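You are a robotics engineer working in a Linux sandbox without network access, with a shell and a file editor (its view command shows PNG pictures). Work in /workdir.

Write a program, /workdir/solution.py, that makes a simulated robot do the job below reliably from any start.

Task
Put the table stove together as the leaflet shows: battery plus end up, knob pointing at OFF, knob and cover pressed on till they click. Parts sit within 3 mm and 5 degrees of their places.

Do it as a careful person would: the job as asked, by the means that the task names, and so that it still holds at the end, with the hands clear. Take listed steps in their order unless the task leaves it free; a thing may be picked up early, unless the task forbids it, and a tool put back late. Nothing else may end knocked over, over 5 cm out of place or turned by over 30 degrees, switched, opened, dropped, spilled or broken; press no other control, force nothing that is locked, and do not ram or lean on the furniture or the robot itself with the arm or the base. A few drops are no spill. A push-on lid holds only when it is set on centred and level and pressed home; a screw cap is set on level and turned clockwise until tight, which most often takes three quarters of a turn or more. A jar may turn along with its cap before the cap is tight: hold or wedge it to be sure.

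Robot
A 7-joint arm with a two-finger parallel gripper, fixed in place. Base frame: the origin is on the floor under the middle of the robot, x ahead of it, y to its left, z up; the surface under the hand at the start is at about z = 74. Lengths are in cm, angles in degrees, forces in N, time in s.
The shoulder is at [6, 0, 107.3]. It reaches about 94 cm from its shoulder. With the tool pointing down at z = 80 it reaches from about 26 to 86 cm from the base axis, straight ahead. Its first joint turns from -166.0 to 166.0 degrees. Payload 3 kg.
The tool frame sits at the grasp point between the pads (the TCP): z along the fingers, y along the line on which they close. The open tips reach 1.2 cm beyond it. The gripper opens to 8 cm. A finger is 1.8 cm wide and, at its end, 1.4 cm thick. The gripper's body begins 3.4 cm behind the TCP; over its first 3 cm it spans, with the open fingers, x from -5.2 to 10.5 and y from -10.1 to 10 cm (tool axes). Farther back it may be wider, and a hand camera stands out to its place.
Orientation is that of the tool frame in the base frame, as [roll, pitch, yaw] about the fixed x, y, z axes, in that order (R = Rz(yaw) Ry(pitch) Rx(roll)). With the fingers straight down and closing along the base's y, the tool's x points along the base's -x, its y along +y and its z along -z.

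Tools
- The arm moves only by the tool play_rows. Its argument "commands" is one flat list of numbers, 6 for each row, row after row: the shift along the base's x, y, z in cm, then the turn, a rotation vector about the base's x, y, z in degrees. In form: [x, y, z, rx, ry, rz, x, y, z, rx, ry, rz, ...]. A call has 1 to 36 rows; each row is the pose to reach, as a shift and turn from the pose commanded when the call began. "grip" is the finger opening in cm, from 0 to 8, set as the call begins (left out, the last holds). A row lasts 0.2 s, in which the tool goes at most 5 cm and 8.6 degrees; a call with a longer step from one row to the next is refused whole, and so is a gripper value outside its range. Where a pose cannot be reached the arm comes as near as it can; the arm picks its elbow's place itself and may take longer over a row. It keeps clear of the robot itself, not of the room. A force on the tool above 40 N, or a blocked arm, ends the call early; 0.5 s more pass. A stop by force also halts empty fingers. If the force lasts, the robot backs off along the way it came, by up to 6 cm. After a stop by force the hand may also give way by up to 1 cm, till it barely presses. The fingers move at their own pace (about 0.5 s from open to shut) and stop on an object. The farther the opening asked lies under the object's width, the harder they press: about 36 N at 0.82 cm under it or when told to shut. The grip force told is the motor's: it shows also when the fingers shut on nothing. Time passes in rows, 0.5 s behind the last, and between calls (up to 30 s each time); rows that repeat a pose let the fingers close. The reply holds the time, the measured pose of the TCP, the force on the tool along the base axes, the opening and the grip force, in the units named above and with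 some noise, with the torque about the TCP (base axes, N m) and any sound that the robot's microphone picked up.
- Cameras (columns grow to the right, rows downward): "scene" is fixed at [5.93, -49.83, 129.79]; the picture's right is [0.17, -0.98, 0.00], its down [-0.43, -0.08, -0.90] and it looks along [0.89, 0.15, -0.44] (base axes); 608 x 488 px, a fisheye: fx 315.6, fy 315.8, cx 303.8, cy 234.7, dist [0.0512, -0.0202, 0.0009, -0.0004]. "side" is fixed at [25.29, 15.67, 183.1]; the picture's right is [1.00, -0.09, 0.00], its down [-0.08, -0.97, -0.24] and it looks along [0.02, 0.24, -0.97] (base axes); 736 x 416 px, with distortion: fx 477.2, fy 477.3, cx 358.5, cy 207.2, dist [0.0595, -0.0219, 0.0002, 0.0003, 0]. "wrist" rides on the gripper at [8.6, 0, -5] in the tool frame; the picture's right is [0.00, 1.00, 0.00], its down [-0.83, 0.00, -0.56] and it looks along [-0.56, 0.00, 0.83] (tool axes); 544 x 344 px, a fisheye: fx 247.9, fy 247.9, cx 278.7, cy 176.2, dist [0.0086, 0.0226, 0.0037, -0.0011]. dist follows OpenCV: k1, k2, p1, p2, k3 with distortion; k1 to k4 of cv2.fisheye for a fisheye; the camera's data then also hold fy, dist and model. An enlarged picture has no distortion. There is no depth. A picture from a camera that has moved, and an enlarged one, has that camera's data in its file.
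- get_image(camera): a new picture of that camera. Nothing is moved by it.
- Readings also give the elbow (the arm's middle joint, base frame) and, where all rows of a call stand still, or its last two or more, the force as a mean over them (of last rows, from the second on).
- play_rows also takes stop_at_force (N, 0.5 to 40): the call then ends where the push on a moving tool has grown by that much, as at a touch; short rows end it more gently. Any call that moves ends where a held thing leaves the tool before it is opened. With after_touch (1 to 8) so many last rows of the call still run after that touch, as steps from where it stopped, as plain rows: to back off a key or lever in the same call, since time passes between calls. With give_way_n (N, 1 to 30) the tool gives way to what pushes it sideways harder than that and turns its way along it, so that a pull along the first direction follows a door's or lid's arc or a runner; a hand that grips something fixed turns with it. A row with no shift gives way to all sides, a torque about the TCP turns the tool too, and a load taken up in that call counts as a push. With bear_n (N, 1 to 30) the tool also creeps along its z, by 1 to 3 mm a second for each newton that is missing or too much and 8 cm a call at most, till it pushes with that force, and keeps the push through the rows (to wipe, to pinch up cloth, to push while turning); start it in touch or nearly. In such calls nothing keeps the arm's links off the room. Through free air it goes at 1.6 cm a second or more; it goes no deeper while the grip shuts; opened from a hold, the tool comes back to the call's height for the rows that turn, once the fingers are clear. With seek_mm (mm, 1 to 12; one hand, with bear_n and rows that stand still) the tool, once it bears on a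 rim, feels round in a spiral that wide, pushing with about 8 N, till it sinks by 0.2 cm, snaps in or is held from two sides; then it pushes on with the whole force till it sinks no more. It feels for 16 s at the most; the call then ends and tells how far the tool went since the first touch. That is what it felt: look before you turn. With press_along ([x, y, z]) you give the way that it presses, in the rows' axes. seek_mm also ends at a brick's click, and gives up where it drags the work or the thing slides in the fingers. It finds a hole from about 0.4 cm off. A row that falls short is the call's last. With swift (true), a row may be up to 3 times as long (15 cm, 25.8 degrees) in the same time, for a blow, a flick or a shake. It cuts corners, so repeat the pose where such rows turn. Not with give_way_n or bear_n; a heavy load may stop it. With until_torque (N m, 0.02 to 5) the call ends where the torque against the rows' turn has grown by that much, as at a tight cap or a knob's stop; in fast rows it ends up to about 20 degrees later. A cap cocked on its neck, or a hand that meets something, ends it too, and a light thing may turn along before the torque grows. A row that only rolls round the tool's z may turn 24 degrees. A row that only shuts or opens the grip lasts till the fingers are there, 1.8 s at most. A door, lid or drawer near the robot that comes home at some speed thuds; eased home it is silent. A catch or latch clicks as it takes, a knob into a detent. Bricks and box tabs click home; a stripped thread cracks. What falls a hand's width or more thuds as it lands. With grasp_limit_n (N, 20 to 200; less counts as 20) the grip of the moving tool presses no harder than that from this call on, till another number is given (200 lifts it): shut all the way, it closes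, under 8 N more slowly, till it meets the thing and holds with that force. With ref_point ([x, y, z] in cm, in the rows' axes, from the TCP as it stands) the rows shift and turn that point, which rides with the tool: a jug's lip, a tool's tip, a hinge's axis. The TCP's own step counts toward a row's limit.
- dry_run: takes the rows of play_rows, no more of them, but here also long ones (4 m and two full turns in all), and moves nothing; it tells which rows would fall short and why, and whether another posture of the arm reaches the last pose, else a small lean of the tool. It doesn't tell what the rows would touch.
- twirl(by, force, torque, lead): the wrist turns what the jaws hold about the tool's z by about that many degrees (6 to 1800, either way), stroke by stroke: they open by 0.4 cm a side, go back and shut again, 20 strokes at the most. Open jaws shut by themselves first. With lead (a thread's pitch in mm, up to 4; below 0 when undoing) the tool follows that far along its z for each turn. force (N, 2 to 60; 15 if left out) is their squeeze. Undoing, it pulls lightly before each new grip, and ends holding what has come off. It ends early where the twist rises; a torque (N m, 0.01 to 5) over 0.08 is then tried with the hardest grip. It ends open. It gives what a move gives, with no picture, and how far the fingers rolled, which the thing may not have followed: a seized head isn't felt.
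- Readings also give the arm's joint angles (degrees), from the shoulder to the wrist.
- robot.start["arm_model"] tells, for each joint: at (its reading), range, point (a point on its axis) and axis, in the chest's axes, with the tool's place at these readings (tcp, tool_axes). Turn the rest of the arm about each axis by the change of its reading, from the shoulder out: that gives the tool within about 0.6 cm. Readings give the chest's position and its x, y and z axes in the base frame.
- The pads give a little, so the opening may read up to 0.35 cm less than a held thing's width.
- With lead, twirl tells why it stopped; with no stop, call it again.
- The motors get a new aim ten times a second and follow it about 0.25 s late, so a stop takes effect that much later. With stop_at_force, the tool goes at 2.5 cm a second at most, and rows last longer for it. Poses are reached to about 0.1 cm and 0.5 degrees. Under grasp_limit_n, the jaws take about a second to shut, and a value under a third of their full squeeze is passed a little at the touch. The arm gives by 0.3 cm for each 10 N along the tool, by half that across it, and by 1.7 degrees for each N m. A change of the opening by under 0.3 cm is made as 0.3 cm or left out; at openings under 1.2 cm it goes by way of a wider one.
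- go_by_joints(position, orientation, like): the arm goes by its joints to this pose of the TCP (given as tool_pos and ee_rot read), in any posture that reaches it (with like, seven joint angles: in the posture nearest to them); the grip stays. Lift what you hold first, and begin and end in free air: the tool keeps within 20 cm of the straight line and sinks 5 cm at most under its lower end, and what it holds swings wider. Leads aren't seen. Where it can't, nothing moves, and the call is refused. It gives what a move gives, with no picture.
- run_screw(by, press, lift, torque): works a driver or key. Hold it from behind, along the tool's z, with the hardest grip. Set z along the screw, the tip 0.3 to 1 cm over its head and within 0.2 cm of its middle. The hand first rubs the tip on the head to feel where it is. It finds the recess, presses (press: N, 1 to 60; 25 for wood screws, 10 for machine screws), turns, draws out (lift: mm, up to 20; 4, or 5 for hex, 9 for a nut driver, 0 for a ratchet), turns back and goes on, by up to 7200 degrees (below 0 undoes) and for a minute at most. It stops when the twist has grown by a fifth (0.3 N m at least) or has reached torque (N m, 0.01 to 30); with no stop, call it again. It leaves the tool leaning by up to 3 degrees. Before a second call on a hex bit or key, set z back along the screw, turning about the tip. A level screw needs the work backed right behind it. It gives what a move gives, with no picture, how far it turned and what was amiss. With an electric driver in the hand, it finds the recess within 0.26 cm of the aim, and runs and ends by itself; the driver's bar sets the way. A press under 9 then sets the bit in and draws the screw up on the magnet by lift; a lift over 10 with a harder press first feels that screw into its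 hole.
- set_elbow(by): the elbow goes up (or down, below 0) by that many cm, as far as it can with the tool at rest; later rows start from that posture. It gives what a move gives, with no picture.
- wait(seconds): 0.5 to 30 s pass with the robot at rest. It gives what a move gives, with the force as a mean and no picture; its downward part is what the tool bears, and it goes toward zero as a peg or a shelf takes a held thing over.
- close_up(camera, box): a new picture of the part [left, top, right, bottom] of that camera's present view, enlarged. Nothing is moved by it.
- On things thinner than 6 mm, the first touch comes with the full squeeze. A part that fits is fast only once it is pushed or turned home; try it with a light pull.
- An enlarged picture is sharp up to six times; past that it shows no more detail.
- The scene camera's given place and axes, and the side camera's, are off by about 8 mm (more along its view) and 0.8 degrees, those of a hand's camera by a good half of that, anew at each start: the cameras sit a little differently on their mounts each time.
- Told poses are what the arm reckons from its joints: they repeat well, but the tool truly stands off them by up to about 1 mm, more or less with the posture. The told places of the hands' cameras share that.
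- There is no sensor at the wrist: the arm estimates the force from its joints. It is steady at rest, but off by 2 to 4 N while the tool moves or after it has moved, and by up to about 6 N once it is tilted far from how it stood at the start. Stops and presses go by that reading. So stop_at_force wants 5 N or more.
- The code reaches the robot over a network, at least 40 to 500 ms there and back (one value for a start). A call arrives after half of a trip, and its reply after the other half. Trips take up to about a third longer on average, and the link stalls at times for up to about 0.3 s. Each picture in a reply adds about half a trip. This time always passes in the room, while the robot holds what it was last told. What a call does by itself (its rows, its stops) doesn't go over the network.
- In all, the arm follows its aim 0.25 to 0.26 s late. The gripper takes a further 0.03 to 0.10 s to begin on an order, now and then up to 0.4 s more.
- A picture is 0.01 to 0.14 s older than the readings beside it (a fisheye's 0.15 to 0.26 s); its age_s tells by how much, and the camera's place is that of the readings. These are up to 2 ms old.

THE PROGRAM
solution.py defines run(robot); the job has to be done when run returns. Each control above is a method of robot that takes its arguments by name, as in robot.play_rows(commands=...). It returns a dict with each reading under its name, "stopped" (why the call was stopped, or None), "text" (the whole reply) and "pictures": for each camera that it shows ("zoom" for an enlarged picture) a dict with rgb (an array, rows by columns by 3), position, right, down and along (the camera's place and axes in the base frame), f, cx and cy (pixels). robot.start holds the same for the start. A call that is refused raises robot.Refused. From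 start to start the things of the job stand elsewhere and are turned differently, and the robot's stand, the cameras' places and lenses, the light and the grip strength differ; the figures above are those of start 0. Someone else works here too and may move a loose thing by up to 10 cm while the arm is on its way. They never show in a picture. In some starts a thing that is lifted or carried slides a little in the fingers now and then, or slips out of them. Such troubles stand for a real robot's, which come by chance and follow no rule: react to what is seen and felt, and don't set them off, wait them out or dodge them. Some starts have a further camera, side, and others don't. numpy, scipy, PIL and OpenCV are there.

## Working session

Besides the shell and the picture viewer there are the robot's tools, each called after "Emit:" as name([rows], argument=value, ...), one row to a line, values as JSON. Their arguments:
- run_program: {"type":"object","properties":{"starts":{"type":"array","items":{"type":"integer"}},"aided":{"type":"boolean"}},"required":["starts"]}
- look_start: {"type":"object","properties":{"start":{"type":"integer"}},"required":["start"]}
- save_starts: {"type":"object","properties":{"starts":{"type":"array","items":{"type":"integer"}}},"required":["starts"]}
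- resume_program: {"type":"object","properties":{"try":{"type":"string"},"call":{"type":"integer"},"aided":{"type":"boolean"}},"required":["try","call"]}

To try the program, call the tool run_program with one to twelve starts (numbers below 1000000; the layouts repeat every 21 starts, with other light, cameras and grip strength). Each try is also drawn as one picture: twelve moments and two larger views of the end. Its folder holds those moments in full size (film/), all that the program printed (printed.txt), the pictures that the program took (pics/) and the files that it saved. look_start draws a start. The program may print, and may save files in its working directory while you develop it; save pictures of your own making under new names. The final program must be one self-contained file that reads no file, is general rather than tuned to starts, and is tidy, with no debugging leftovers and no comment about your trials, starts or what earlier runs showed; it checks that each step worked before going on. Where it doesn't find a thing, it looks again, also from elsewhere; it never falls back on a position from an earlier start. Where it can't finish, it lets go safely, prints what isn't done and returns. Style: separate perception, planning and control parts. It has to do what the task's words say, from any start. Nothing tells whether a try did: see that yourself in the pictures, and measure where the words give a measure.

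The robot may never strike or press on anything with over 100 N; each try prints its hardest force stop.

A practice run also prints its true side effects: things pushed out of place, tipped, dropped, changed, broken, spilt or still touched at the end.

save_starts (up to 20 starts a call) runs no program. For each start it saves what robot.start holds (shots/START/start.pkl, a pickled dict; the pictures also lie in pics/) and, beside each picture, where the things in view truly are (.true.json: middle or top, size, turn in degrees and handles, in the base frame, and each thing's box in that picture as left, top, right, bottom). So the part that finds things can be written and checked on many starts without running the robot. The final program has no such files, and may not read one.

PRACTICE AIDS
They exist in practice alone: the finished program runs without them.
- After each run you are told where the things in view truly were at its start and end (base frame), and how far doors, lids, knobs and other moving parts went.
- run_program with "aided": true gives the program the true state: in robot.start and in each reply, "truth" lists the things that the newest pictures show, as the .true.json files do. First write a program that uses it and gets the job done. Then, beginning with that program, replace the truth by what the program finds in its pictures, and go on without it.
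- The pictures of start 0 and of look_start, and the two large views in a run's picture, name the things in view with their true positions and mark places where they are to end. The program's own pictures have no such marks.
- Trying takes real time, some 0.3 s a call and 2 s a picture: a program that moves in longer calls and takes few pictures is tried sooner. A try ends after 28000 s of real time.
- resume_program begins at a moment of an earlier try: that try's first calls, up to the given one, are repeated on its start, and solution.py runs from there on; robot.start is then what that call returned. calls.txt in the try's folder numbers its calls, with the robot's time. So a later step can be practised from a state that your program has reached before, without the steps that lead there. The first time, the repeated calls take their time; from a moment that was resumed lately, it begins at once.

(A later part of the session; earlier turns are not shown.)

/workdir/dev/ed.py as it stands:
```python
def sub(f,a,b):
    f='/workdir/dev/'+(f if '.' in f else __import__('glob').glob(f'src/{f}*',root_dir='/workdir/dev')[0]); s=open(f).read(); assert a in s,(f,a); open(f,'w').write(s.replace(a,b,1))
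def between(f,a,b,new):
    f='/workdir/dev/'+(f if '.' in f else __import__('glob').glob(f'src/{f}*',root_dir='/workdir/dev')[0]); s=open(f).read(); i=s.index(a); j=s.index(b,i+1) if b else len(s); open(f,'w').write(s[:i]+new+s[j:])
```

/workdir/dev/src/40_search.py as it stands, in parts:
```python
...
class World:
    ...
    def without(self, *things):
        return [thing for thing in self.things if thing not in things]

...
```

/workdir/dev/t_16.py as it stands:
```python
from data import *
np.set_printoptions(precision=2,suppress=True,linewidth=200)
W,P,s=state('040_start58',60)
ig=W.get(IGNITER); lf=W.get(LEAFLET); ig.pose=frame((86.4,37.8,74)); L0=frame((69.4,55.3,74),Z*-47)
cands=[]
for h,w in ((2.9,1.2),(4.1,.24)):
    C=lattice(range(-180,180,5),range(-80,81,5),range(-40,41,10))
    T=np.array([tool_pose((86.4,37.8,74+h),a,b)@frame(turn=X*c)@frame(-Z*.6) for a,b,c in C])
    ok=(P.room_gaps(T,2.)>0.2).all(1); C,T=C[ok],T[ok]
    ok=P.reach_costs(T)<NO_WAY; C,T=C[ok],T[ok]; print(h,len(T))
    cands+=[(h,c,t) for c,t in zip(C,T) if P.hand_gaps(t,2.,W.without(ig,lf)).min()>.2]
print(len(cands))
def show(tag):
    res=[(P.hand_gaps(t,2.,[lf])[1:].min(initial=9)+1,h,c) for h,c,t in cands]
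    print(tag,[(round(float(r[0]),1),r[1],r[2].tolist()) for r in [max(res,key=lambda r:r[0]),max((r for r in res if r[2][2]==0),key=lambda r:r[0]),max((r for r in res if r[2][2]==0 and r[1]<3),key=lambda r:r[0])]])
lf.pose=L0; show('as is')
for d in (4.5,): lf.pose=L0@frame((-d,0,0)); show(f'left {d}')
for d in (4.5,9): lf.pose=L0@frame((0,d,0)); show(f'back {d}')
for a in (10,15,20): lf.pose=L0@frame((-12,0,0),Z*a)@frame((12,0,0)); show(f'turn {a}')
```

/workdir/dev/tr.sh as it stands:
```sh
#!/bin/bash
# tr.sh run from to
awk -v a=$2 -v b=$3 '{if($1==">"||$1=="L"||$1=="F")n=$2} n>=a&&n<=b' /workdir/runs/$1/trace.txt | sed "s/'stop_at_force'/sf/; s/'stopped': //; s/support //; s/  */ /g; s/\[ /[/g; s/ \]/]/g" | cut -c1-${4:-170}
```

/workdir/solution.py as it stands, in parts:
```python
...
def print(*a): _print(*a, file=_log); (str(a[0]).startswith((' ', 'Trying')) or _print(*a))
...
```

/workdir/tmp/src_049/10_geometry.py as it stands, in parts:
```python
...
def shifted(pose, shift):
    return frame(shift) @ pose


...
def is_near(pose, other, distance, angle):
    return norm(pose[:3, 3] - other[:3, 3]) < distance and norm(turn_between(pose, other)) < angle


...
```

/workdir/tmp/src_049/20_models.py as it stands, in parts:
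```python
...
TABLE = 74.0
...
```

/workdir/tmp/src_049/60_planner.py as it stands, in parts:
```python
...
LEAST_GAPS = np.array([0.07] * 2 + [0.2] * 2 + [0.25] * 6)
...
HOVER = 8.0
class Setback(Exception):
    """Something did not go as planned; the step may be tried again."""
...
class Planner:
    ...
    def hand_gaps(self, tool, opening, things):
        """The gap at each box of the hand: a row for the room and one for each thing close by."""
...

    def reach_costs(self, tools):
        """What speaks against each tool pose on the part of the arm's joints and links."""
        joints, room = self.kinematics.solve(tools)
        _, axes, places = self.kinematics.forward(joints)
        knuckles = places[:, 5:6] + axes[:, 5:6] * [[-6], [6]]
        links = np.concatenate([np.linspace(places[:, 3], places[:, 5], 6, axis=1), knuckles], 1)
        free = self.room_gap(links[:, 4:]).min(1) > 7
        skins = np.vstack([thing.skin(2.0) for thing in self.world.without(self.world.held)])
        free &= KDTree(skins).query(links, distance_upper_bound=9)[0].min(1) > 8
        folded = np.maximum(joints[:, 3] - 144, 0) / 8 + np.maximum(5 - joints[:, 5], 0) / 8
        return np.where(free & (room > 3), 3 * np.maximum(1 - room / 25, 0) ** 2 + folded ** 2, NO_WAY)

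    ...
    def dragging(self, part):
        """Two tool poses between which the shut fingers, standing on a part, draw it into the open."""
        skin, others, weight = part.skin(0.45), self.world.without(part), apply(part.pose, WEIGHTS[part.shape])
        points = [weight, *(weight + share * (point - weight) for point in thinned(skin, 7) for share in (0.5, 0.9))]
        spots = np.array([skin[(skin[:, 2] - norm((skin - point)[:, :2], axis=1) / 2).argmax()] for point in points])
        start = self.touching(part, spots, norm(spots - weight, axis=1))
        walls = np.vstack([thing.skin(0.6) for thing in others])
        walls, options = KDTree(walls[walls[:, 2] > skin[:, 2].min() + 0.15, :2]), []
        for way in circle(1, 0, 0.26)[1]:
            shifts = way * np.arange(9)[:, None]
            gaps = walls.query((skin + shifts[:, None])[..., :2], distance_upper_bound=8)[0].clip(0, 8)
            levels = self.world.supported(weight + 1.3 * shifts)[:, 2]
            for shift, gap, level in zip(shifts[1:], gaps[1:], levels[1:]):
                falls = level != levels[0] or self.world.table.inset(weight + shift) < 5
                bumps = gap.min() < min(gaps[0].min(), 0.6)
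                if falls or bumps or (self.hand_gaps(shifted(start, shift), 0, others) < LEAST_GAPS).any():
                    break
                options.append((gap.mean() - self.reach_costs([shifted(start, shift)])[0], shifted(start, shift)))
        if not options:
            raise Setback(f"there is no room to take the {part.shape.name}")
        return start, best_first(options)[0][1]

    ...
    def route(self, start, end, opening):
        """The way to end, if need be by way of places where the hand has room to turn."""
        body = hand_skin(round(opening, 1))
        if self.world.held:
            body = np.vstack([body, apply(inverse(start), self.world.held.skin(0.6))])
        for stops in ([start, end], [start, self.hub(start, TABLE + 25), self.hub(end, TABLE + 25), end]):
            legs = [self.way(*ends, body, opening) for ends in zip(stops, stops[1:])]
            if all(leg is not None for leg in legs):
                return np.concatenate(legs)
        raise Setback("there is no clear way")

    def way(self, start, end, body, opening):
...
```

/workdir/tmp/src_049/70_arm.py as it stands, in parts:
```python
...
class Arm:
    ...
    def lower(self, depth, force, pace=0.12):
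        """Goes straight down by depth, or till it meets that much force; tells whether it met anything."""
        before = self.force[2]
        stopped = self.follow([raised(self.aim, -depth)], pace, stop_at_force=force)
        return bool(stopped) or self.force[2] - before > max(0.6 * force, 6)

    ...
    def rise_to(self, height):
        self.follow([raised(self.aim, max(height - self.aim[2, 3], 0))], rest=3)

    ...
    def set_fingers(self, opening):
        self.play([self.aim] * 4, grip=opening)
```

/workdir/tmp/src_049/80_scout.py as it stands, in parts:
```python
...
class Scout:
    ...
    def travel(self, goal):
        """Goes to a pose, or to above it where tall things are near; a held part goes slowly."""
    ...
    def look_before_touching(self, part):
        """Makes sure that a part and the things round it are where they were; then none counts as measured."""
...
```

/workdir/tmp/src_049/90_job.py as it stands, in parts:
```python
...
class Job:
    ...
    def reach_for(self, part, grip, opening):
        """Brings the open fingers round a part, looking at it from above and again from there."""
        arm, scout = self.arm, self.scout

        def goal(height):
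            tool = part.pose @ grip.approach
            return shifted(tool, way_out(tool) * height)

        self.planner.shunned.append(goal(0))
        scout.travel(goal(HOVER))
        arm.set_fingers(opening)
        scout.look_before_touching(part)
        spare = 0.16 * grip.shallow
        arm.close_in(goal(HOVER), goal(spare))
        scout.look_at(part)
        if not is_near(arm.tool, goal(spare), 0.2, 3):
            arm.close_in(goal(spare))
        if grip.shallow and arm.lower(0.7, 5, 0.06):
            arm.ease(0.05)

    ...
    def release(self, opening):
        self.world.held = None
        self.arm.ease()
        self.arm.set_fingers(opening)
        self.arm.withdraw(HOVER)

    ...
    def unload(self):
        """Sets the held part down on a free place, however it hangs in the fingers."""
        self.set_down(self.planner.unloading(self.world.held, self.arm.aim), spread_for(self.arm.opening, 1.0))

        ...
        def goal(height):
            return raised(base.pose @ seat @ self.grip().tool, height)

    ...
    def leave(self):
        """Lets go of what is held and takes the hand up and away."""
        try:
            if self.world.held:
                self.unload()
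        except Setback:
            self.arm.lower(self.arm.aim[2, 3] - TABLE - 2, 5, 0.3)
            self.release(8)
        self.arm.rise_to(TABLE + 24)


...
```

Emit:
run_program(starts=[92,93,94,95,96,97,98,99,101,102,103,104], aided=true)

```text
start 92: the program ran to its end; ended at 1223 s after 615 calls; force stops 0; side effects: none; picture: runs/052_start92/film.png
truly, at the start (base frame, cm): table stove middle [53.0, 8.2, 77.5], turned -93.0 degrees; igniter middle [63.7, -19.7, 76.2], turned 63.0 degrees; flame probe middle [33.6, -29.5, 76.4], turned -97.0 degrees; burner head middle [47.0, 52.8, 76.3], turned -61.0 degrees; flame ring middle [59.2, 39.7, 74.7], turned 94.0 degrees; centre cap middle [41.3, -10.3, 75.2], turned 179.0 degrees; drip pan middle [44.6, 36.4, 75.0], turned 99.0 degrees; support fin middle [55.7, -11.5, 78.7], turned 0.0 degrees; support fin middle [55.7, -16.5, 78.7], turned 0.0 degrees; support fin middle [55.7, -21.5, 78.7], turned 0.0 degrees; support fin middle [55.7, -26.5, 78.7], turned 0.0 degrees; battery middle [64.7, 31.3, 77.1], turned -86.0 degrees; battery cover middle [39.0, -25.7, 75.4], turned 12.0 degrees; stove knob middle [33.9, -18.2, 75.4], turned 29.0 degrees; leaflet middle [81.0, 4.9, 87.3], turned -80.0 degrees; parts stand middle [53.0, -19.0, 75.2], turned -90.0 degrees
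truly, at the end (base frame, cm): table stove middle [53.0, 8.2, 77.5], turned -93.0 degrees; igniter middle [55.3, 13.3, 81.6], turned 104.0 degrees; flame probe middle [55.2, 9.9, 81.8], turned -23.0 degrees; burner head middle [51.8, 11.8, 81.7], turned -126.0 degrees; flame ring middle [51.7, 11.8, 83.4], turned 42.0 degrees; centre cap middle [51.9, 11.8, 84.0], turned -81.0 degrees; drip pan middle [52.0, 11.7, 80.0], turned 24.0 degrees; support fin middle [56.9, 6.2, 82.7], turned -48.0 degrees; support fin middle [57.5, 16.8, 82.7], turned 42.0 degrees; support fin middle [46.8, 17.3, 82.7], turned 132.0 degrees; support fin middle [46.3, 6.8, 82.7], turned -138.0 degrees; battery middle [56.9, -3.2, 78.3], turned -59.0 degrees; battery cover middle [57.0, -3.2, 80.5], turned 84.0 degrees; stove knob middle [45.4, -2.6, 80.6], turned -93.0 degrees
The stove is put together.
VERDICT ok
real 1418s cpu 128s

start 93: the program ran to its end; ended at 966 s after 527 calls; force stops 0; side effects: none; picture: runs/052_start93/film.png
truly, at the start (base frame, cm): table stove middle [30.0, 42.7, 77.5], turned -44.0 degrees; igniter middle [45.4, 24.0, 76.2], turned -27.0 degrees; flame probe middle [55.2, 33.2, 77.4], turned -46.0 degrees; burner head middle [21.1, 66.4, 76.3], turned 66.0 degrees; flame ring middle [2.3, 53.6, 74.7], turned 85.0 degrees; centre cap middle [51.4, 8.2, 75.2], turned -118.0 degrees; drip pan middle [14.1, 78.4, 75.0], turned 38.0 degrees; support fin middle [53.2, 35.4, 78.7], turned 47.0 degrees; support fin middle [56.9, 32.0, 78.7], turned 47.0 degrees; support fin middle [60.6, 28.6, 78.7], turned 47.0 degrees; support fin middle [64.2, 25.2, 78.7], turned 47.0 degrees; battery middle [-2.2, 64.5, 77.1], turned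 88.0 degrees; battery cover middle [49.0, 15.2, 75.4], turned 39.0 degrees; stove knob middle [39.8, 18.1, 75.4], turned 151.0 degrees
truly, at the end (base frame, cm): table stove middle [30.0, 42.7, 77.5], turned -44.0 degrees; igniter middle [27.7, 47.8, 81.6], turned 18.0 degrees; flame probe middle [30.2, 45.3, 81.8], turned -105.0 degrees; burner head middle [26.7, 44.2, 81.7], turned 38.0 degrees; flame ring middle [26.6, 44.2, 83.4], turned 57.0 degrees; centre cap middle [26.7, 44.3, 84.0], turned -89.0 degrees; drip pan middle [26.7, 44.3, 80.0], turned -21.0 degrees; support fin middle [34.2, 44.4, 82.7], turned 1.0 degrees; support fin middle [26.5, 51.8, 82.7], turned 91.0 degrees; support fin middle [19.2, 44.1, 82.7], turned -179.0 degrees; support fin middle [26.8, 36.8, 82.7], turned -89.0 degrees; battery middle [41.2, 38.2, 78.3], turned 55.0 degrees; battery cover middle [41.2, 38.2, 80.5], turned 84.0 degrees; stove knob middle [33.2, 29.8, 80.6], turned -44.0 degrees
The stove is put together.
VERDICT ok
real 1251s cpu 108s

start 94: the program ran to its end; ended at 980 s after 542 calls; force stops 0; side effects: none; picture: runs/052_start94/film.png
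truly, at the start (base frame, cm): table stove middle [38.0, 38.0, 77.5], turned -45.0 degrees; igniter middle [40.1, 14.5, 76.2], turned 56.0 degrees; flame probe middle [47.4, 19.1, 76.4], turned -148.0 degrees; burner head middle [11.9, 43.7, 76.3], turned 78.0 degrees; flame ring middle [18.0, 50.9, 74.7], turned 109.0 degrees; centre cap middle [58.6, 23.7, 76.2], turned 22.0 degrees; drip pan middle [20.1, 71.1, 75.0], turned 129.0 degrees; support fin middle [61.9, 29.6, 78.7], turned 42.0 degrees; support fin middle [65.3, 25.9, 78.7], turned 42.0 degrees; support fin middle [68.6, 22.2, 78.7], turned 42.0 degrees; support fin middle [72.0, 18.5, 78.7], turned 42.0 degrees; battery middle [25.8, 58.5, 77.1], turned 117.0 degrees; battery cover middle [61.0, 7.8, 75.4], turned 46.0 degrees; stove knob middle [34.9, 16.9, 75.4], turned 102.0 degrees; parts stand middle [65.0, 22.2, 75.2], turned -48.0 degrees
truly, at the end (base frame, cm): table stove middle [38.0, 38.0, 77.5], turned -45.0 degrees; igniter middle [35.8, 43.1, 81.6], turned 146.0 degrees; flame probe middle [38.2, 40.7, 81.8], turned 92.0 degrees; burner head middle [34.6, 39.5, 81.7], turned 3.0 degrees; flame ring middle [34.6, 39.5, 83.4], turned 20.0 degrees; centre cap middle [34.6, 39.5, 84.0], turned 82.0 degrees; drip pan middle [34.7, 39.6, 80.0], turned 71.0 degrees; support fin middle [42.2, 39.6, 82.7], turned 0.0 degrees; support fin middle [34.6, 47.1, 82.7], turned 90.0 degrees; support fin middle [27.1, 39.6, 82.7], turned -180.0 degrees; support fin middle [34.6, 32.1, 82.7], turned -90.0 degrees; battery middle [49.2, 33.3, 78.3], turned 113.0 degrees; battery cover middle [49.1, 33.3, 80.5], turned 105.0 degrees; stove knob middle [40.9, 25.1, 80.6], turned -45.0 degrees
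The stove is put together.
VERDICT ok
real 1223s cpu 110s

start 95: the program ran to its end; ended at 1097 s after 579 calls; force stops 0; side effects: none; picture: runs/052_start95/film.png
truly, at the start (base frame, cm): table stove middle [39.6, 46.9, 77.5], turned -44.0 degrees; igniter middle [27.0, 37.1, 76.2], turned 47.0 degrees; flame probe middle [56.7, 28.0, 77.4], turned -54.0 degrees; burner head middle [5.9, 76.2, 76.3], turned 163.0 degrees; flame ring middle [13.7, 50.4, 74.7], turned -127.0 degrees; centre cap middle [62.7, 14.6, 75.2], turned 155.0 degrees; drip pan middle [19.4, 67.4, 75.0], turned -50.0 degrees; support fin middle [59.8, 37.7, 78.7], turned 46.0 degrees; support fin middle [63.4, 34.3, 78.7], turned 46.0 degrees; support fin middle [67.0, 30.8, 78.7], turned 46.0 degrees; support fin middle [70.6, 27.4, 78.7], turned 46.0 degrees; battery middle [8.0, 55.5, 77.1], turned 178.0 degrees; battery cover middle [55.5, 16.8, 75.4], turned -23.0 degrees; stove knob middle [43.4, 18.8, 75.4], turned 103.0 degrees
truly, at the end (base frame, cm): table stove middle [39.6, 46.9, 77.5], turned -44.0 degrees; igniter middle [37.1, 52.0, 81.6], turned 79.0 degrees; flame probe middle [39.7, 49.5, 81.8], turned 37.0 degrees; burner head middle [36.2, 48.4, 81.7], turned 119.0 degrees; flame ring middle [36.2, 48.5, 83.4], turned -51.0 degrees; centre cap middle [36.2, 48.5, 84.0], turned -159.0 degrees; drip pan middle [36.2, 48.4, 80.0], turned -106.0 degrees; support fin middle [43.6, 48.6, 82.7], turned 1.0 degrees; support fin middle [35.9, 55.9, 82.7], turned 91.0 degrees; support fin middle [28.6, 48.2, 82.7], turned -179.0 degrees; support fin middle [36.3, 40.9, 82.7], turned -89.0 degrees; battery middle [50.8, 42.4, 78.3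], turned 164.0 degrees; battery cover middle [50.8, 42.5, 80.5], turned 23.0 degrees; stove knob middle [42.8, 34.1, 80.6], turned -44.0 degrees
The stove is put together.
VERDICT ok
real 1332s cpu 119s

start 96: the program ran to its end; ended at 1197 s after 561 calls; force stops 0; side effects: none; picture: runs/052_start96/film.png
truly, at the start (base frame, cm): table stove middle [55.6, 14.1, 77.5], turned -89.0 degrees; igniter middle [76.4, -12.7, 76.2], turned 54.0 degrees; flame probe middle [59.5, -32.7, 76.4], turned 175.0 degrees; burner head middle [45.4, 58.4, 76.3], turned -29.0 degrees; flame ring middle [54.8, 57.5, 74.7], turned -73.0 degrees; centre cap middle [37.2, -7.7, 75.2], turned 142.0 degrees; drip pan middle [57.0, 42.5, 75.0], turned -111.0 degrees; support fin middle [64.1, -7.7, 78.7], turned -1.0 degrees; support fin middle [64.0, -12.7, 78.7], turned -1.0 degrees; support fin middle [63.9, -17.7, 78.7], turned -1.0 degrees; support fin middle [63.9, -22.7, 78.7], turned -1.0 degrees; battery middle [43.6, 49.2, 77.1], turned 79.0 degrees; battery cover middle [43.1, -28.9, 75.4], turned 18.0 degrees; stove knob middle [44.7, -11.5, 75.4], turned -97.0 degrees; parts stand middle [61.3, -15.2, 75.2], turned -91.0 degrees
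truly, at the end (base frame, cm): table stove middle [55.6, 14.1, 77.5], turned -89.0 degrees; igniter middle [57.5, 19.4, 81.6], turned -65.0 degrees; flame probe middle [57.6, 15.9, 81.8], turned -94.0 degrees; burner head middle [54.3, 17.7, 81.7], turned -73.0 degrees; flame ring middle [54.3, 17.7, 83.4], turned -117.0 degrees; centre cap middle [54.3, 17.7, 84.0], turned -113.0 degrees; drip pan middle [54.2, 17.7, 80.0], turned 159.0 degrees; support fin middle [59.7, 12.5, 82.7], turned -44.0 degrees; support fin middle [59.5, 23.1, 82.7], turned 46.0 degrees; support fin middle [48.9, 22.8, 82.7], turned 136.0 degrees; support fin middle [49.1, 12.3, 82.7], turned -134.0 degrees; battery middle [60.4, 3.0, 78.3], turned 50.0 degrees; battery cover middle [60.4, 3.0, 80.5], turned 80.0 degrees; stove knob middle [48.8, 2.8, 80.6], turned -89.0 degrees
The stove is put together.
VERDICT ok
real 1410s cpu 114s

start 97: the program ran to its end; ended at 1273 s after 647 calls; force stops 0; side effects: none; picture: runs/052_start97/film.png
truly, at the start (base frame, cm): table stove middle [41.6, 48.6, 77.5], turned -45.0 degrees; igniter middle [55.0, 27.8, 76.2], turned -98.0 degrees; flame probe middle [70.4, 39.9, 77.4], turned -119.0 degrees; burner head middle [13.7, 57.1, 76.3], turned 63.0 degrees; flame ring middle [4.5, 73.0, 74.7], turned -56.0 degrees; centre cap middle [78.0, 16.1, 75.2], turned 45.0 degrees; drip pan middle [29.8, 71.9, 75.0], turned -47.0 degrees; support fin middle [61.8, 40.9, 78.7], turned 55.0 degrees; support fin middle [65.9, 38.0, 78.7], turned 55.0 degrees; support fin middle [70.0, 35.1, 78.7], turned 55.0 degrees; support fin middle [74.0, 32.2, 78.7], turned 55.0 degrees; battery middle [10.9, 67.4, 77.1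], turned 120.0 degrees; battery cover middle [59.5, 16.4, 75.4], turned 17.0 degrees; stove knob middle [52.3, 24.0, 75.4], turned 125.0 degrees; parts stand middle [66.4, 34.3, 75.2], turned -35.0 degrees
truly, at the end (base frame, cm): table stove middle [41.6, 48.7, 77.5], turned -45.0 degrees; igniter middle [39.3, 53.8, 81.6], turned -68.0 degrees; flame probe middle [41.8, 51.3, 81.8], turned 167.0 degrees; burner head middle [38.2, 50.2, 81.7], turned 18.0 degrees; flame ring middle [38.2, 50.2, 83.4], turned -161.0 degrees; centre cap middle [38.2, 50.2, 84.0], turned 89.0 degrees; drip pan middle [38.3, 50.2, 80.0], turned -75.0 degrees; support fin middle [45.7, 50.2, 82.7], turned 0.0 degrees; support fin middle [38.2, 57.7, 82.7], turned 90.0 degrees; support fin middle [30.7, 50.2, 82.7], turned -180.0 degrees; support fin middle [38.1, 42.7, 82.7], turned -90.0 degrees; battery middle [52.6, 43.9, 78.3], turned 101.0 degrees; battery cover middle [52.7, 43.9, 80.5], turned 78.0 degrees; stove knob middle [44.5, 35.7, 80.6], turned -45.0 degrees
The stove is put together.
VERDICT ok
real 1433s cpu 139s

start 98: the program ran to its end; ended at 1160 s after 555 calls; force stops 0; side effects: none; picture: runs/052_start98/film.png
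truly, at the start (base frame, cm): table stove middle [43.9, 41.7, 77.5], turned -43.0 degrees; igniter middle [68.7, 13.6, 77.2], turned 72.0 degrees; flame probe middle [56.5, 11.8, 76.4], turned 96.0 degrees; burner head middle [13.3, 80.2, 76.3], turned 123.0 degrees; flame ring middle [11.1, 59.3, 74.7], turned 142.0 degrees; centre cap middle [68.4, 36.7, 75.2], turned -30.0 degrees; drip pan middle [27.7, 69.5, 75.0], turned -155.0 degrees; support fin middle [64.2, 26.9, 78.7], turned 49.0 degrees; support fin middle [68.0, 23.6, 78.7], turned 49.0 degrees; support fin middle [71.8, 20.4, 78.7], turned 49.0 degrees; support fin middle [75.6, 17.1, 78.7], turned 49.0 degrees; battery middle [18.7, 46.8, 77.1], turned -14.0 degrees; battery cover middle [62.6, 6.8, 75.4], turned -77.0 degrees; stove knob middle [48.9, 13.8, 75.4], turned -144.0 degrees; parts stand middle [68.1, 20.0, 75.2], turned -41.0 degrees
truly, at the end (base frame, cm): table stove middle [43.9, 41.7, 77.5], turned -43.0 degrees; igniter middle [41.4, 46.7, 81.6], turned 89.0 degrees; flame probe middle [44.0, 44.3, 81.8], turned 68.0 degrees; burner head middle [40.5, 43.2, 81.7], turned 80.0 degrees; flame ring middle [40.5, 43.2, 83.4], turned 116.0 degrees; centre cap middle [40.5, 43.2, 84.0], turned 1.0 degrees; drip pan middle [40.5, 43.2, 80.0], turned 177.0 degrees; support fin middle [48.0, 43.4, 82.7], turned 2.0 degrees; support fin middle [40.2, 50.7, 82.7], turned 92.0 degrees; support fin middle [33.0, 42.8, 82.7], turned -178.0 degrees; support fin middle [40.7, 35.7, 82.7], turned -88.0 degrees; battery middle [55.2, 37.3, 78.3], turned -27.0 degrees; battery cover middle [55.2, 37.3, 80.5], turned -15.0 degrees; stove knob middle [47.2, 28.8, 80.6], turned -43.0 degrees
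The stove is put together.
VERDICT ok
real 1379s cpu 113s

start 99: the program ran to its end; ended at 1452 s after 687 calls; force stops 0; side effects: none; picture: runs/052_start99/film.png
truly, at the start (base frame, cm): table stove middle [38.3, 38.3, 77.5], turned -45.0 degrees; igniter middle [57.1, 3.9, 76.2], turned -34.0 degrees; flame probe middle [58.4, 8.4, 76.4], turned 32.0 degrees; burner head middle [16.3, 74.3, 76.3], turned 164.0 degrees; flame ring middle [4.0, 59.9, 74.7], turned -106.0 degrees; centre cap middle [71.0, 9.0, 75.2], turned 55.0 degrees; drip pan middle [23.8, 59.4, 75.0], turned -51.0 degrees; support fin middle [59.3, 29.6, 78.7], turned 40.0 degrees; support fin middle [62.5, 25.7, 78.7], turned 40.0 degrees; support fin middle [65.7, 21.9, 78.7], turned 40.0 degrees; support fin middle [68.9, 18.0, 78.7], turned 40.0 degrees; battery middle [13.1, 42.8, 77.1], turned 149.0 degrees; battery cover middle [49.6, 12.0, 75.4], turned -132.0 degrees; stove knob middle [42.2, 14.7, 75.4], turned -14.0 degrees; parts stand middle [62.0, 22.1, 75.2], turned -50.0 degrees
truly, at the end (base frame, cm): table stove middle [38.3, 38.3, 77.5], turned -45.0 degrees; igniter middle [36.0, 43.4, 81.6], turned 10.0 degrees; flame probe middle [38.4, 40.9, 81.8], turned 2.0 degrees; burner head middle [34.9, 39.8, 81.7], turned 119.0 degrees; flame ring middle [34.9, 39.8, 83.4], turned -136.0 degrees; centre cap middle [34.9, 39.9, 84.0], turned 55.0 degrees; drip pan middle [34.9, 39.9, 80.0], turned -109.0 degrees; support fin middle [42.4, 39.8, 82.7], turned 0.0 degrees; support fin middle [34.9, 47.4, 82.7], turned 90.0 degrees; support fin middle [27.4, 39.9, 82.7], turned 178.0 degrees; support fin middle [34.8, 32.4, 82.7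], turned -90.0 degrees; battery middle [49.3, 33.5, 78.3], turned 133.0 degrees; battery cover middle [49.3, 33.5, 80.5], turned -42.0 degrees; stove knob middle [41.1, 25.3, 80.6], turned -46.0 degrees
The stove is put together.
VERDICT ok
real 1678s cpu 260s

start 101: the program ran to its end; ended at 1033 s after 566 calls; force stops 0; side effects: none; picture: runs/052_start101/film.png
truly, at the start (base frame, cm): table stove middle [38.0, 38.0, 77.5], turned -45.0 degrees; igniter middle [56.7, 10.5, 76.2], turned 59.0 degrees; flame probe middle [68.6, 29.1, 76.4], turned 85.0 degrees; burner head middle [9.7, 47.5, 76.3], turned 108.0 degrees; flame ring middle [1.8, 69.2, 74.7], turned -33.0 degrees; centre cap middle [48.4, 17.1, 75.2], turned -137.0 degrees; drip pan middle [22.5, 57.1, 75.0], turned 137.0 degrees; support fin middle [58.1, 27.7, 78.7], turned 45.0 degrees; support fin middle [61.7, 24.2, 78.7], turned 45.0 degrees; support fin middle [65.2, 20.6, 78.7], turned 45.0 degrees; support fin middle [68.7, 17.1, 78.7], turned 45.0 degrees; battery middle [35.4, 66.7, 77.1], turned 42.0 degrees; battery cover middle [57.1, 1.5, 75.4], turned -85.0 degrees; stove knob middle [41.8, 15.1, 75.4], turned -142.0 degrees; parts stand middle [61.5, 20.5, 75.2], turned -45.0 degrees
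truly, at the end (base frame, cm): table stove middle [38.0, 38.0, 77.5], turned -45.0 degrees; igniter middle [35.7, 43.2, 81.6], turned 104.0 degrees; flame probe middle [38.2, 40.7, 81.8], turned 39.0 degrees; burner head middle [34.7, 39.7, 81.7], turned 62.0 degrees; flame ring middle [34.7, 39.6, 83.4], turned -78.0 degrees; centre cap middle [34.7, 39.7, 84.0], turned -153.0 degrees; drip pan middle [34.7, 39.6, 80.0], turned 76.0 degrees; support fin middle [42.2, 39.6, 82.7], turned 0.0 degrees; support fin middle [34.7, 47.1, 82.7], turned 90.0 degrees; support fin middle [27.1, 39.6, 82.7], turned -180.0 degrees; support fin middle [34.6, 32.1, 82.7], turned -90.0 degrees; battery middle [49.1, 33.3, 78.3], turned 57.0 degrees; battery cover middle [49.1, 33.3, 80.5], turned -11.0 degrees; stove knob middle [40.9, 25.1, 80.6], turned -45.0 degrees
The stove is put together.
VERDICT ok
real 1292s cpu 131s

start 102: the program ran to its end; ended at 1169 s after 545 calls; force stops 0; side effects: none; picture: runs/052_start102/film.png
truly, at the start (base frame, cm): table stove middle [27.7, 44.1, 77.5], turned 134.0 degrees; igniter middle [46.2, 50.5, 76.2], turned -178.0 degrees; flame probe middle [56.6, 8.7, 76.4], turned 96.0 degrees; burner head middle [5.8, 55.9, 76.3], turned -26.0 degrees; flame ring middle [0.6, 67.2, 74.7], turned -79.0 degrees; centre cap middle [39.0, 29.0, 75.2], turned 3.0 degrees; drip pan middle [18.6, 78.4, 75.0], turned -32.0 degrees; support fin middle [50.6, 36.4, 78.7], turned 46.0 degrees; support fin middle [54.2, 33.0, 78.7], turned 46.0 degrees; support fin middle [57.8, 29.5, 78.7], turned 46.0 degrees; support fin middle [61.4, 26.1, 78.7], turned 46.0 degrees; battery middle [-6.5, 62.4, 77.1], turned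 90.0 degrees; battery cover middle [43.3, 14.8, 75.4], turned -19.0 degrees; stove knob middle [37.1, 22.5, 75.4], turned -151.0 degrees
truly, at the end (base frame, cm): table stove middle [27.7, 44.1, 77.5], turned 134.0 degrees; igniter middle [29.9, 39.0, 81.6], turned -135.0 degrees; flame probe middle [27.4, 41.5, 81.8], turned -130.0 degrees; burner head middle [31.0, 42.5, 81.7], turned -87.0 degrees; flame ring middle [31.1, 42.6, 83.4], turned -80.0 degrees; centre cap middle [31.1, 42.6, 84.0], turned 92.0 degrees; drip pan middle [31.1, 42.6, 80.0], turned -108.0 degrees; support fin middle [23.5, 42.6, 82.7], turned 180.0 degrees; support fin middle [31.0, 35.1, 82.7], turned -91.0 degrees; support fin middle [38.5, 42.5, 82.7], turned 0.0 degrees; support fin middle [31.1, 50.0, 82.7], turned 90.0 degrees; battery middle [16.6, 49.0, 78.3], turned 59.0 degrees; battery cover middle [16.6, 49.0, 80.5], turned 26.0 degrees; stove knob middle [24.9, 57.1, 80.6], turned 134.0 degrees
The stove is put together.
VERDICT ok
real 1365s cpu 109s

start 103: the program ran to its end; ended at 1413 s after 679 calls; force stops 0; side effects: none; picture: runs/052_start103/film.png
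truly, at the start (base frame, cm): table stove middle [43.7, 43.9, 77.5], turned -32.0 degrees; igniter middle [77.3, 38.0, 76.2], turned 92.0 degrees; flame probe middle [83.4, 18.2, 76.4], turned 11.0 degrees; burner head middle [8.9, 75.7, 76.3], turned -121.0 degrees; flame ring middle [10.7, 61.1, 74.7], turned 127.0 degrees; centre cap middle [73.5, 39.5, 75.2], turned -138.0 degrees; drip pan middle [27.7, 68.5, 75.0], turned -33.0 degrees; support fin middle [65.2, 34.8, 78.7], turned 45.0 degrees; support fin middle [68.7, 31.3, 78.7], turned 45.0 degrees; support fin middle [72.3, 27.7, 78.7], turned 45.0 degrees; support fin middle [75.8, 24.2, 78.7], turned 45.0 degrees; battery middle [25.3, 86.6, 77.1], turned -77.0 degrees; battery cover middle [63.9, 15.1, 75.4], turned 64.0 degrees; stove knob middle [53.4, 22.6, 75.4], turned -144.0 degrees
truly, at the end (base frame, cm): table stove middle [43.7, 43.9, 77.5], turned -32.0 degrees; igniter middle [40.4, 48.4, 81.6], turned -50.0 degrees; flame probe middle [43.3, 46.5, 81.8], turned -82.0 degrees; burner head middle [40.1, 44.7, 81.7], turned -155.0 degrees; flame ring middle [40.1, 44.6, 83.4], turned 88.0 degrees; centre cap middle [40.1, 44.7, 84.0], turned 69.0 degrees; drip pan middle [40.2, 44.7, 80.0], turned -78.0 degrees; support fin middle [47.5, 46.3, 82.7], turned 13.0 degrees; support fin middle [38.5, 52.0, 82.7], turned 103.0 degrees; support fin middle [32.8, 43.0, 82.7], turned -167.0 degrees; support fin middle [41.7, 37.4, 82.7], turned -77.0 degrees; battery middle [55.6, 41.7, 78.3], turned 44.0 degrees; battery cover middle [55.6, 41.7, 80.5], turned 136.0 degrees; stove knob middle [49.4, 31.9, 80.6], turned -33.0 degrees
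The stove is put together.
VERDICT ok
real 1656s cpu 218s

start 104: the program ran to its end; ended at 1192 s after 598 calls; force stops 0; side effects: none; picture: runs/052_start104/film.png
truly, at the start (base frame, cm): table stove middle [29.9, 40.8, 77.5], turned -132.0 degrees; igniter middle [27.4, 17.1, 76.2], turned 5.0 degrees; flame probe middle [39.2, 10.7, 76.4], turned -136.0 degrees; burner head middle [5.7, 55.1, 76.3], turned -18.0 degrees; flame ring middle [-4.9, 79.5, 74.7], turned 77.0 degrees; centre cap middle [44.0, 12.6, 75.2], turned -33.0 degrees; drip pan middle [14.2, 66.3, 75.0], turned 44.0 degrees; support fin middle [44.8, 30.6, 78.7], turned 45.0 degrees; support fin middle [48.4, 27.1, 78.7], turned 45.0 degrees; support fin middle [51.9, 23.6, 78.7], turned 45.0 degrees; support fin middle [55.4, 20.0, 78.7], turned 45.0 degrees; battery middle [9.3, 47.4, 77.1], turned 61.0 degrees; battery cover middle [50.9, 3.5, 75.4], turned -102.0 degrees; stove knob middle [38.4, 17.3, 75.4], turned -137.0 degrees; parts stand middle [48.2, 23.4, 75.2], turned -45.0 degrees
truly, at the end (base frame, cm): table stove middle [29.9, 40.8, 77.5], turned -132.0 degrees; igniter middle [34.9, 43.4, 81.6], turned 123.0 degrees; flame probe middle [32.6, 40.8, 81.8], turned 17.0 degrees; burner head middle [31.3, 44.2, 81.7], turned 23.0 degrees; flame ring middle [31.2, 44.3, 83.4], turned 65.0 degrees; centre cap middle [31.3, 44.3, 84.0], turned -15.0 degrees; drip pan middle [31.2, 44.4, 80.0], turned 93.0 degrees; support fin middle [31.7, 36.8, 82.7], turned -87.0 degrees; support fin middle [38.7, 44.7, 82.7], turned 3.0 degrees; support fin middle [30.8, 51.8, 82.7], turned 93.0 degrees; support fin middle [23.8, 43.8, 82.7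], turned -176.0 degrees; battery middle [25.7, 29.4, 78.3], turned 19.0 degrees; battery cover middle [25.8, 29.4, 80.5], turned -68.0 degrees; stove knob middle [17.1, 37.2, 80.6], turned -132.0 degrees
The stove is put together.
VERDICT ok
real 1478s cpu 172s
```

```bash
cd /workdir/dev && ./sm.sh 052; sort -n ../tmp/mem.log | tail -2; pkill -f "seq 400"; true
```

```text
== 052_start101: F44 0.41 0°; F51 0.57 0°; 
 VERDICT ok;
== 052_start102: 
 VERDICT ok;
== 052_start103: 360 fin SLIP; F369 0.73 90°; F376 0.73 90°; G374 fin w7.4 p10; F407 0.96 90°; F414 0.94 90°; G412 fin w2.4 p-40; 449 JOINTS; G455 fin w6.6 p-5; G503 fin w6.6 p0; G543 battery w3.3 p-40; 
 VERDICT ok;
== 052_start104: F45 0.63 0°; F55 0.64 0°; 58 JOINTS; 323 fin SLIP; F341 0.67 11°; F349 0.78 10°; G347 fin w6.6 p-0; G391 fin w6.6 p0; G429 fin w6.6 p-0; G472 battery w3.3 p-20; 
 VERDICT ok;
== 052_start92: 93 probe SLIP; F102 0.66 0°; F110 0.85 0°; G108 probe w1.2 p-20; 125 probe SLIP; F135 0.56 91°; F146 0.60 90°; G142 probe w1.2 p-30; G184 head w5.4 p0; 
 VERDICT ok;
== 052_start93: 
 VERDICT ok;
== 052_start94: 260 JOINTS; 
 VERDICT ok;
== 052_start95: 161 drip pan SLIP; F170 0.90 0°; F176 0.90 0°; G174 pan w0.3 p10; G213 ring w5.8 p0; 
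 VERDICT ok;
== 052_start96: 
 VERDICT ok;
== 052_start97: 80 arm stuck (force on t; F91 0.43 1°; F98 0.71 0°; G96 probe w0.6 p-20; G135 head w5.4 p0; 370 fin SLIP; 379 parts stand gone; G394 fin w6.6 p0; G440 fin w6.6 p10; G482 battery w3.3 p0; 498 battery SLIP; F507 0.84 0°; F514 0.80 0°; G512 battery w3.3 p-0; G559 cover w5.0 p-0; 
 VERDICT ok;
== 052_start98: 184 ring gone; F193 0.91 0°; F199 0.84 0°; G197 ring w5.8 p-0; G236 cap w2.4 p0; 
 VERDICT ok;
== 052_start99: 340 fin SLIP; G349 fin w6.6 p1; *; F375 0.92 90°; F381 0.95 90°; G379 fin w6.6 p15; 395 fin SLIP; F404 0.87 100°; F412 0.81 101°; G408 fin w2.4 p-15; 415 knob gone; F427 0.83 0°; F438 0.84 0°; G436 fin w2.4 p-0; F472 0.97 90°; F478 0.96 90°; G476 fin w6.6 p-35; G523 fin w6.6 p-10; G563 battery w3.3 p-10; 
 VERDICT ok;
3338
3360
```

```bash
cd /workdir/dev && ./tr.sh 052_start97 70 104 230; cat build.sh
```

```text
 > 70 t=131 n=11 [39.35 53.74 90.4] F [0.6 1. -1.1] w 2.11 0.0 
 L 73 fit_base stove 0.88 [-0.01 -0.03 0.03] [0. -0. -0.] err [0.01 -0.01 -0.04] yaw -45.0 tilt 0 0.0
 L 73 look_on_seat igniter 0.74 [0.01 -0.01 -0.05] [0.1 0.3 0.] err [0.04 -0.05 0.07] yaw -68.0 tilt 0 0.3
 G flame probe cost 4.4 w 0.6 open 2.4 roll -28 pitch -10 (2.6s)
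 > 74 t=141 n=19 [71.61 40.66 87.12] F [0.5 0.2 -0.4] w 2.11 0.1 
 > 75 t=142 n=4 {'grip': 2.4} [71.62 40.66 87.12] F [0.6 0.3 -0.4] w 2.4 0.0 
 L 79 look_at flame probe 0.53 [1.08 0.63 -0.13] [0.2 0.1 0.] err [0.15 0.17 -0.69] yaw -119.0 tilt 0 0.3
 L 79 look_at flame probe 0.81 [0.31 0. -0.57] [-0.2 -0.3 -0.] err [0.05 -0.03 -0.08] yaw -119.0 tilt 0 0.2
 L 79 look_at flame probe 0.80 [0.03 -0.01 -0.05] [0. -0. 0.] err [0.04 -0.05 -0.02] yaw -119.0 tilt 0 0.3
 > 80 t=150 n=22 {sf: 8} [70.5 39.93 83.14] F [1. 0.3 -0.6] w 2.4 0.1 {'row 16: FORCE; LINE'}
Trying again: the arm did not get through (stopped in row 16: the force on the tool changed by as much as was asked; the commanded pose now lies on the row's line, as far along as the tool got).
 > 81 t=152 n=7 [70.43 39.87 87.09] F [1.5 0.2 -0.4] w 2.4 0.1 
 > 82 t=154 n=5 [70.43 39.87 87.09] F [1.5 0.3 -0.3] w 2.4 0.1 
 > 83 t=156 n=4 {'grip': 8} [70.43 39.87 87.09] F [1.5 0.2 -0.3] w 7.97 0.0 
 > 84 t=159 n=11 [66.19 37.2 95.45] F [0.7 0.9 0.7] w 7.97 0.1 
 > 87 t=165 n=22 [73.68 35.94 95.47] F [0.5 0.5 -0.9] w 7.97 0.0 
 L 91 fit_base parts stand 0.74 [0.06 0.05 0.07] [-0. -0. 0.2] err [-0.03 -0.01 -0.06] yaw -35.0 tilt 0 0.0
 L 91 check_knocks fin 0.86 [0.02 0. -0.09] [-0.2 -0.2 -0.1] err [0.05 -0.05 0.02] yaw 55.0 tilt 0 0.2
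 L 91 check_knocks fin 0.90 [0.02 -0. -0.09] [-0. -0.1 -0.1] err [0.01 -0.06 0.03] yaw 55.0 tilt 0 0.1
 L 91 check_knocks fin 0.89 [0.01 -0. -0.08] [-0.1 -0.2 0.1] err [-0.03 -0.07 0.01] yaw 55.0 tilt 0 0.2
 L 91 check_knocks fin 0.86 [0.02 -0.01 -0.08] [-0.1 -0.2 0.1] err [0.04 -0.08 0.01] yaw 55.0 tilt 0 0.2
 F 91 flame probe 3s 0.43 [70.5 39.8 77.4] 1; 0.42 [70.5 39.8 77.4] 1; 0.42 [70.5 39.8 77.4] 1; 0.24 [70.3 39.7 77.5] 15; {'name': 'flame probe', 'centre': [70.4, 39.9, 77.4], 'size': [1.2, 1.2, 4.8], 'yaw': -119.0, 'tilt': 0, 'fo
 > 92 t=178 n=22 [70.48 39.97 87.02] F [0.4 -1.2 -0.5] w 7.97 0.0 
 > 93 t=180 n=2 [70.49 39.97 87.03] F [0.3 -1.1 -0.4] w 7.97 0.1 
 > 96 t=186 n=21 [70.26 39.77 87.07] F [2.1 0.2 -0.4] w 7.97 0.2 
 L 98 fit_base parts stand 0.47 [-0. -0.01 0.03] [0. 0. -0.1] err [-0.02 -0.02 -0.09] yaw -35.0 tilt 0 0.0
 F 98 flame probe 2s 0.71 [70.5 39.8 77.4] 0; 0.70 [70.5 39.8 77.3] 0; 0.70 [70.5 39.9 77.3] 0; 0.70 [70.5 39.9 77.3] 0; {'name': 'flame probe', 'centre': [70.4, 39.9, 77.4], 'size': [1.2, 1.2, 4.8], 'yaw': -119.0, 'tilt': 0, 'foo
 G flame probe cost 4.8 w 0.6 open 2.4 roll -118 pitch -20 (2.7s)
 > 99 t=195 n=8 [70.4 39.72 88.23] F [2.7 0.1 -1.5] w 7.97 0.0 
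 > 100 t=197 n=4 {'grip': 2.4} [70.4 39.72 88.23] F [2.6 0.1 -1.4] w 2.4 0.0 
 L 104 look_at flame probe 0.81 [-0.05 0.01 0.02] [-0. -0.1 -0.] err [0.03 -0.04 -0.05] yaw -119.0 tilt 0 0.1
 L 104 look_at flame probe 0.82 [0.08 -0.02 -0.12] [0.3 -0.3 0.1] err [0.07 -0.06 0.09] yaw -119.0 tilt 0 0.5
 L 104 look_at flame probe 0.80 [0.01 -0. -0.01] [0.1 -0.1 0.] err [0.03 -0.05 -0.04] yaw -119.0 tilt 0 0.2
#!/bin/bash
# usage: build.sh [extra files]; concatenates the sources
cd /workdir; cat dev/src/*.py "$@" > solution.py; python -c "import ast;ast.parse(open('solution.py').read())" && wc -l solution.py
```

```bash
cd /workdir/dev && python - <<'E'
from ed import *
sub('60','''    def reach_costs(self, tools):''','''    def has_room(self, tool, opening, part):
        """Whether the hand is clear of everything but the part."""
        return (self.hand_gaps(tool, opening, self.world.without(part)) >= LEAST_GAPS).all()

    def reach_costs(self, tools):''')
sub('60','if falls or bumps or (self.hand_gaps(shifted(start, shift), 0, others) < LEAST_GAPS).any():','if falls or bumps or not self.has_room(shifted(start, shift), 0, part):')
sub('90','''        self.planner.shunned.append(goal(0))
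        scout.travel(goal(HOVER))
        arm.set_fingers(opening)
        scout.look_before_touching(part)
''','''        planned = goal(0)
        self.planner.shunned.append(planned)
        scout.travel(goal(HOVER))
        arm.set_fingers(opening)
        scout.look_before_touching(part)
        if not (is_near(goal(0), planned, 0.6, 6) or self.planner.has_room(goal(0.3), opening, part)):
            raise Setback(f"the {part.shape.name} needs another grip")
''')
between('90','''        try:
            if self.world.held:
                self.unload()''','''        self.arm.rise_to(TABLE + 24)''','''        if self.world.held:
            with suppress(Setback):
                self.unload()
        if self.world.held:
            with suppress(Setback):
                self.arm.lower(self.arm.aim[2, 3] - TABLE - 2, 5, 0.3)
                self.release(8)
''')
sub('t_16.py',",max((r for r in res if r[2][2]==0 and r[1]<3),key=lambda r:r[0])]","]")
E
python t_16.py
```

```text
2.9 0
4.1 124
124
as is [(0.0, 4.1, [-180, -35, 10]), (0.0, 4.1, [-175, -35, 0])]
left 4.5 [(1.3, 4.1, [140, -10, 30]), (0.0, 4.1, [-175, -35, 0])]
back 4.5 [(0.3, 4.1, [105, 15, 30]), (0.0, 4.1, [-175, -35, 0])]
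back 9 [(1.8, 4.1, [105, 10, 30]), (0.8, 4.1, [-155, -35, 0])]
turn 10 [(0.2, 4.1, [105, 10, 30]), (0.0, 4.1, [-175, -35, 0])]
turn 15 [(0.9, 4.1, [105, 10, 30]), (0.0, 4.1, [-175, -35, 0])]
turn 20 [(3.1, 4.1, [105, 15, 30]), (1.3, 4.1, [-155, -35, 0])]
```

```bash
cd /workdir && dev/build.sh && awk 'length>120{print FILENAME": "FNR}' solution.py; python - <<'E'
import ast,re,collections,builtins,symtable
src=open('solution.py').read(); t=ast.parse(src)
loads=collections.Counter()
for n in ast.walk(t):
    if isinstance(n,ast.Name) and isinstance(n.ctx,ast.Load): loads[n.id]+=1
    if isinstance(n,ast.Attribute) and isinstance(n.ctx,ast.Load): loads[n.attr]+=1
for n in ast.walk(t):
    if isinstance(n,(ast.FunctionDef,ast.ClassDef)) and not loads[n.name] and not n.name.startswith('__'): print('unused def',n.name)
    if isinstance(n,ast.Attribute) and isinstance(n.ctx,ast.Store) and not loads[n.attr]: print('unused attr',n.attr)
    if isinstance(n,ast.Name) and isinstance(n.ctx,ast.Store) and not loads[n.id] and n.id!='_': print('unused name',n.id,n.lineno)
    if isinstance(n,(ast.Import,ast.ImportFrom)):
        for a in n.names:
            if not loads[a.asname or a.name]: print('unused import',a.name)
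    if isinstance(n,ast.FunctionDef):
        used={x.id for x in ast.walk(n) if isinstance(x,ast.Name) and isinstance(x.ctx,ast.Load)}
        for a in [x.arg for x in n.args.args]+[x.id for x in ast.walk(n) if isinstance(x,ast.Name) and isinstance(x.ctx,ast.Store)]:
            if a not in used and a not in('_','self'): print('unused local',n.name,a)
g={}; exec(src,g)
def walk(s):
    for y in s.get_symbols():
        if y.is_global() and y.get_name() not in g and not hasattr(builtins,y.get_name()): print('undefined',s.get_name(),y.get_name())
    for c in s.get_children(): walk(c)
walk(symtable.symtable(src,'s','exec'))
E
grep -n -i -E "print\(|open\(|truth|debug|pickle|todo|\btrial[s]? [a-z]|\bstarts\b" solution.py; grep -n " $" solution.py | head -3; tail -32 solution.py; mkdir -p tmp/final && cp solution.py tmp/final/v1.py; md5sum solution.py
```

```text
2473 solution.py
unused def run
unused local edges eye
unused local hides eye
undefined top angle
undefined top y
undefined top shape
undefined top leans
undefined top pose
undefined top step
undefined top pitch
2430:                print(f"Trying again: {setback}.")
2469:        print("The stove is put together.")
2472:        print(f"Not finished: {reason}. Not fitted: {missing}.")
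                self.world.doubt(self.fitted.pop(step))
                self.complete(step, part)

    def assemble(self):
        self.scout.survey()
        for step in STEPS:
            spare = self.world.without(*self.fitted.values())
            smooth = self.complete(step, next(thing for thing in spare if thing.shape is step.shape))
            if not smooth or step is STEPS[-1]:
                self.review()

    def leave(self):
        """Lets go of what is held and takes the hand up and away."""
        if self.world.held:
            with suppress(Setback):
                self.unload()
        if self.world.held:
            with suppress(Setback):
                self.arm.lower(self.arm.aim[2, 3] - TABLE - 2, 5, 0.3)
                self.release(8)
        self.arm.rise_to(TABLE + 24)


def run(robot):
    job = Job(robot)
    try:
        job.assemble()
        print("The stove is put together.")
    except (Setback, Impasse, robot.Refused) as reason:
        missing = ", ".join(step.shape.name for step in STEPS if step not in job.fitted)
        print(f"Not finished: {reason}. Not fitted: {missing}.")
    job.leave()
649defba13a49b41372081968a6becbe  solution.py
```

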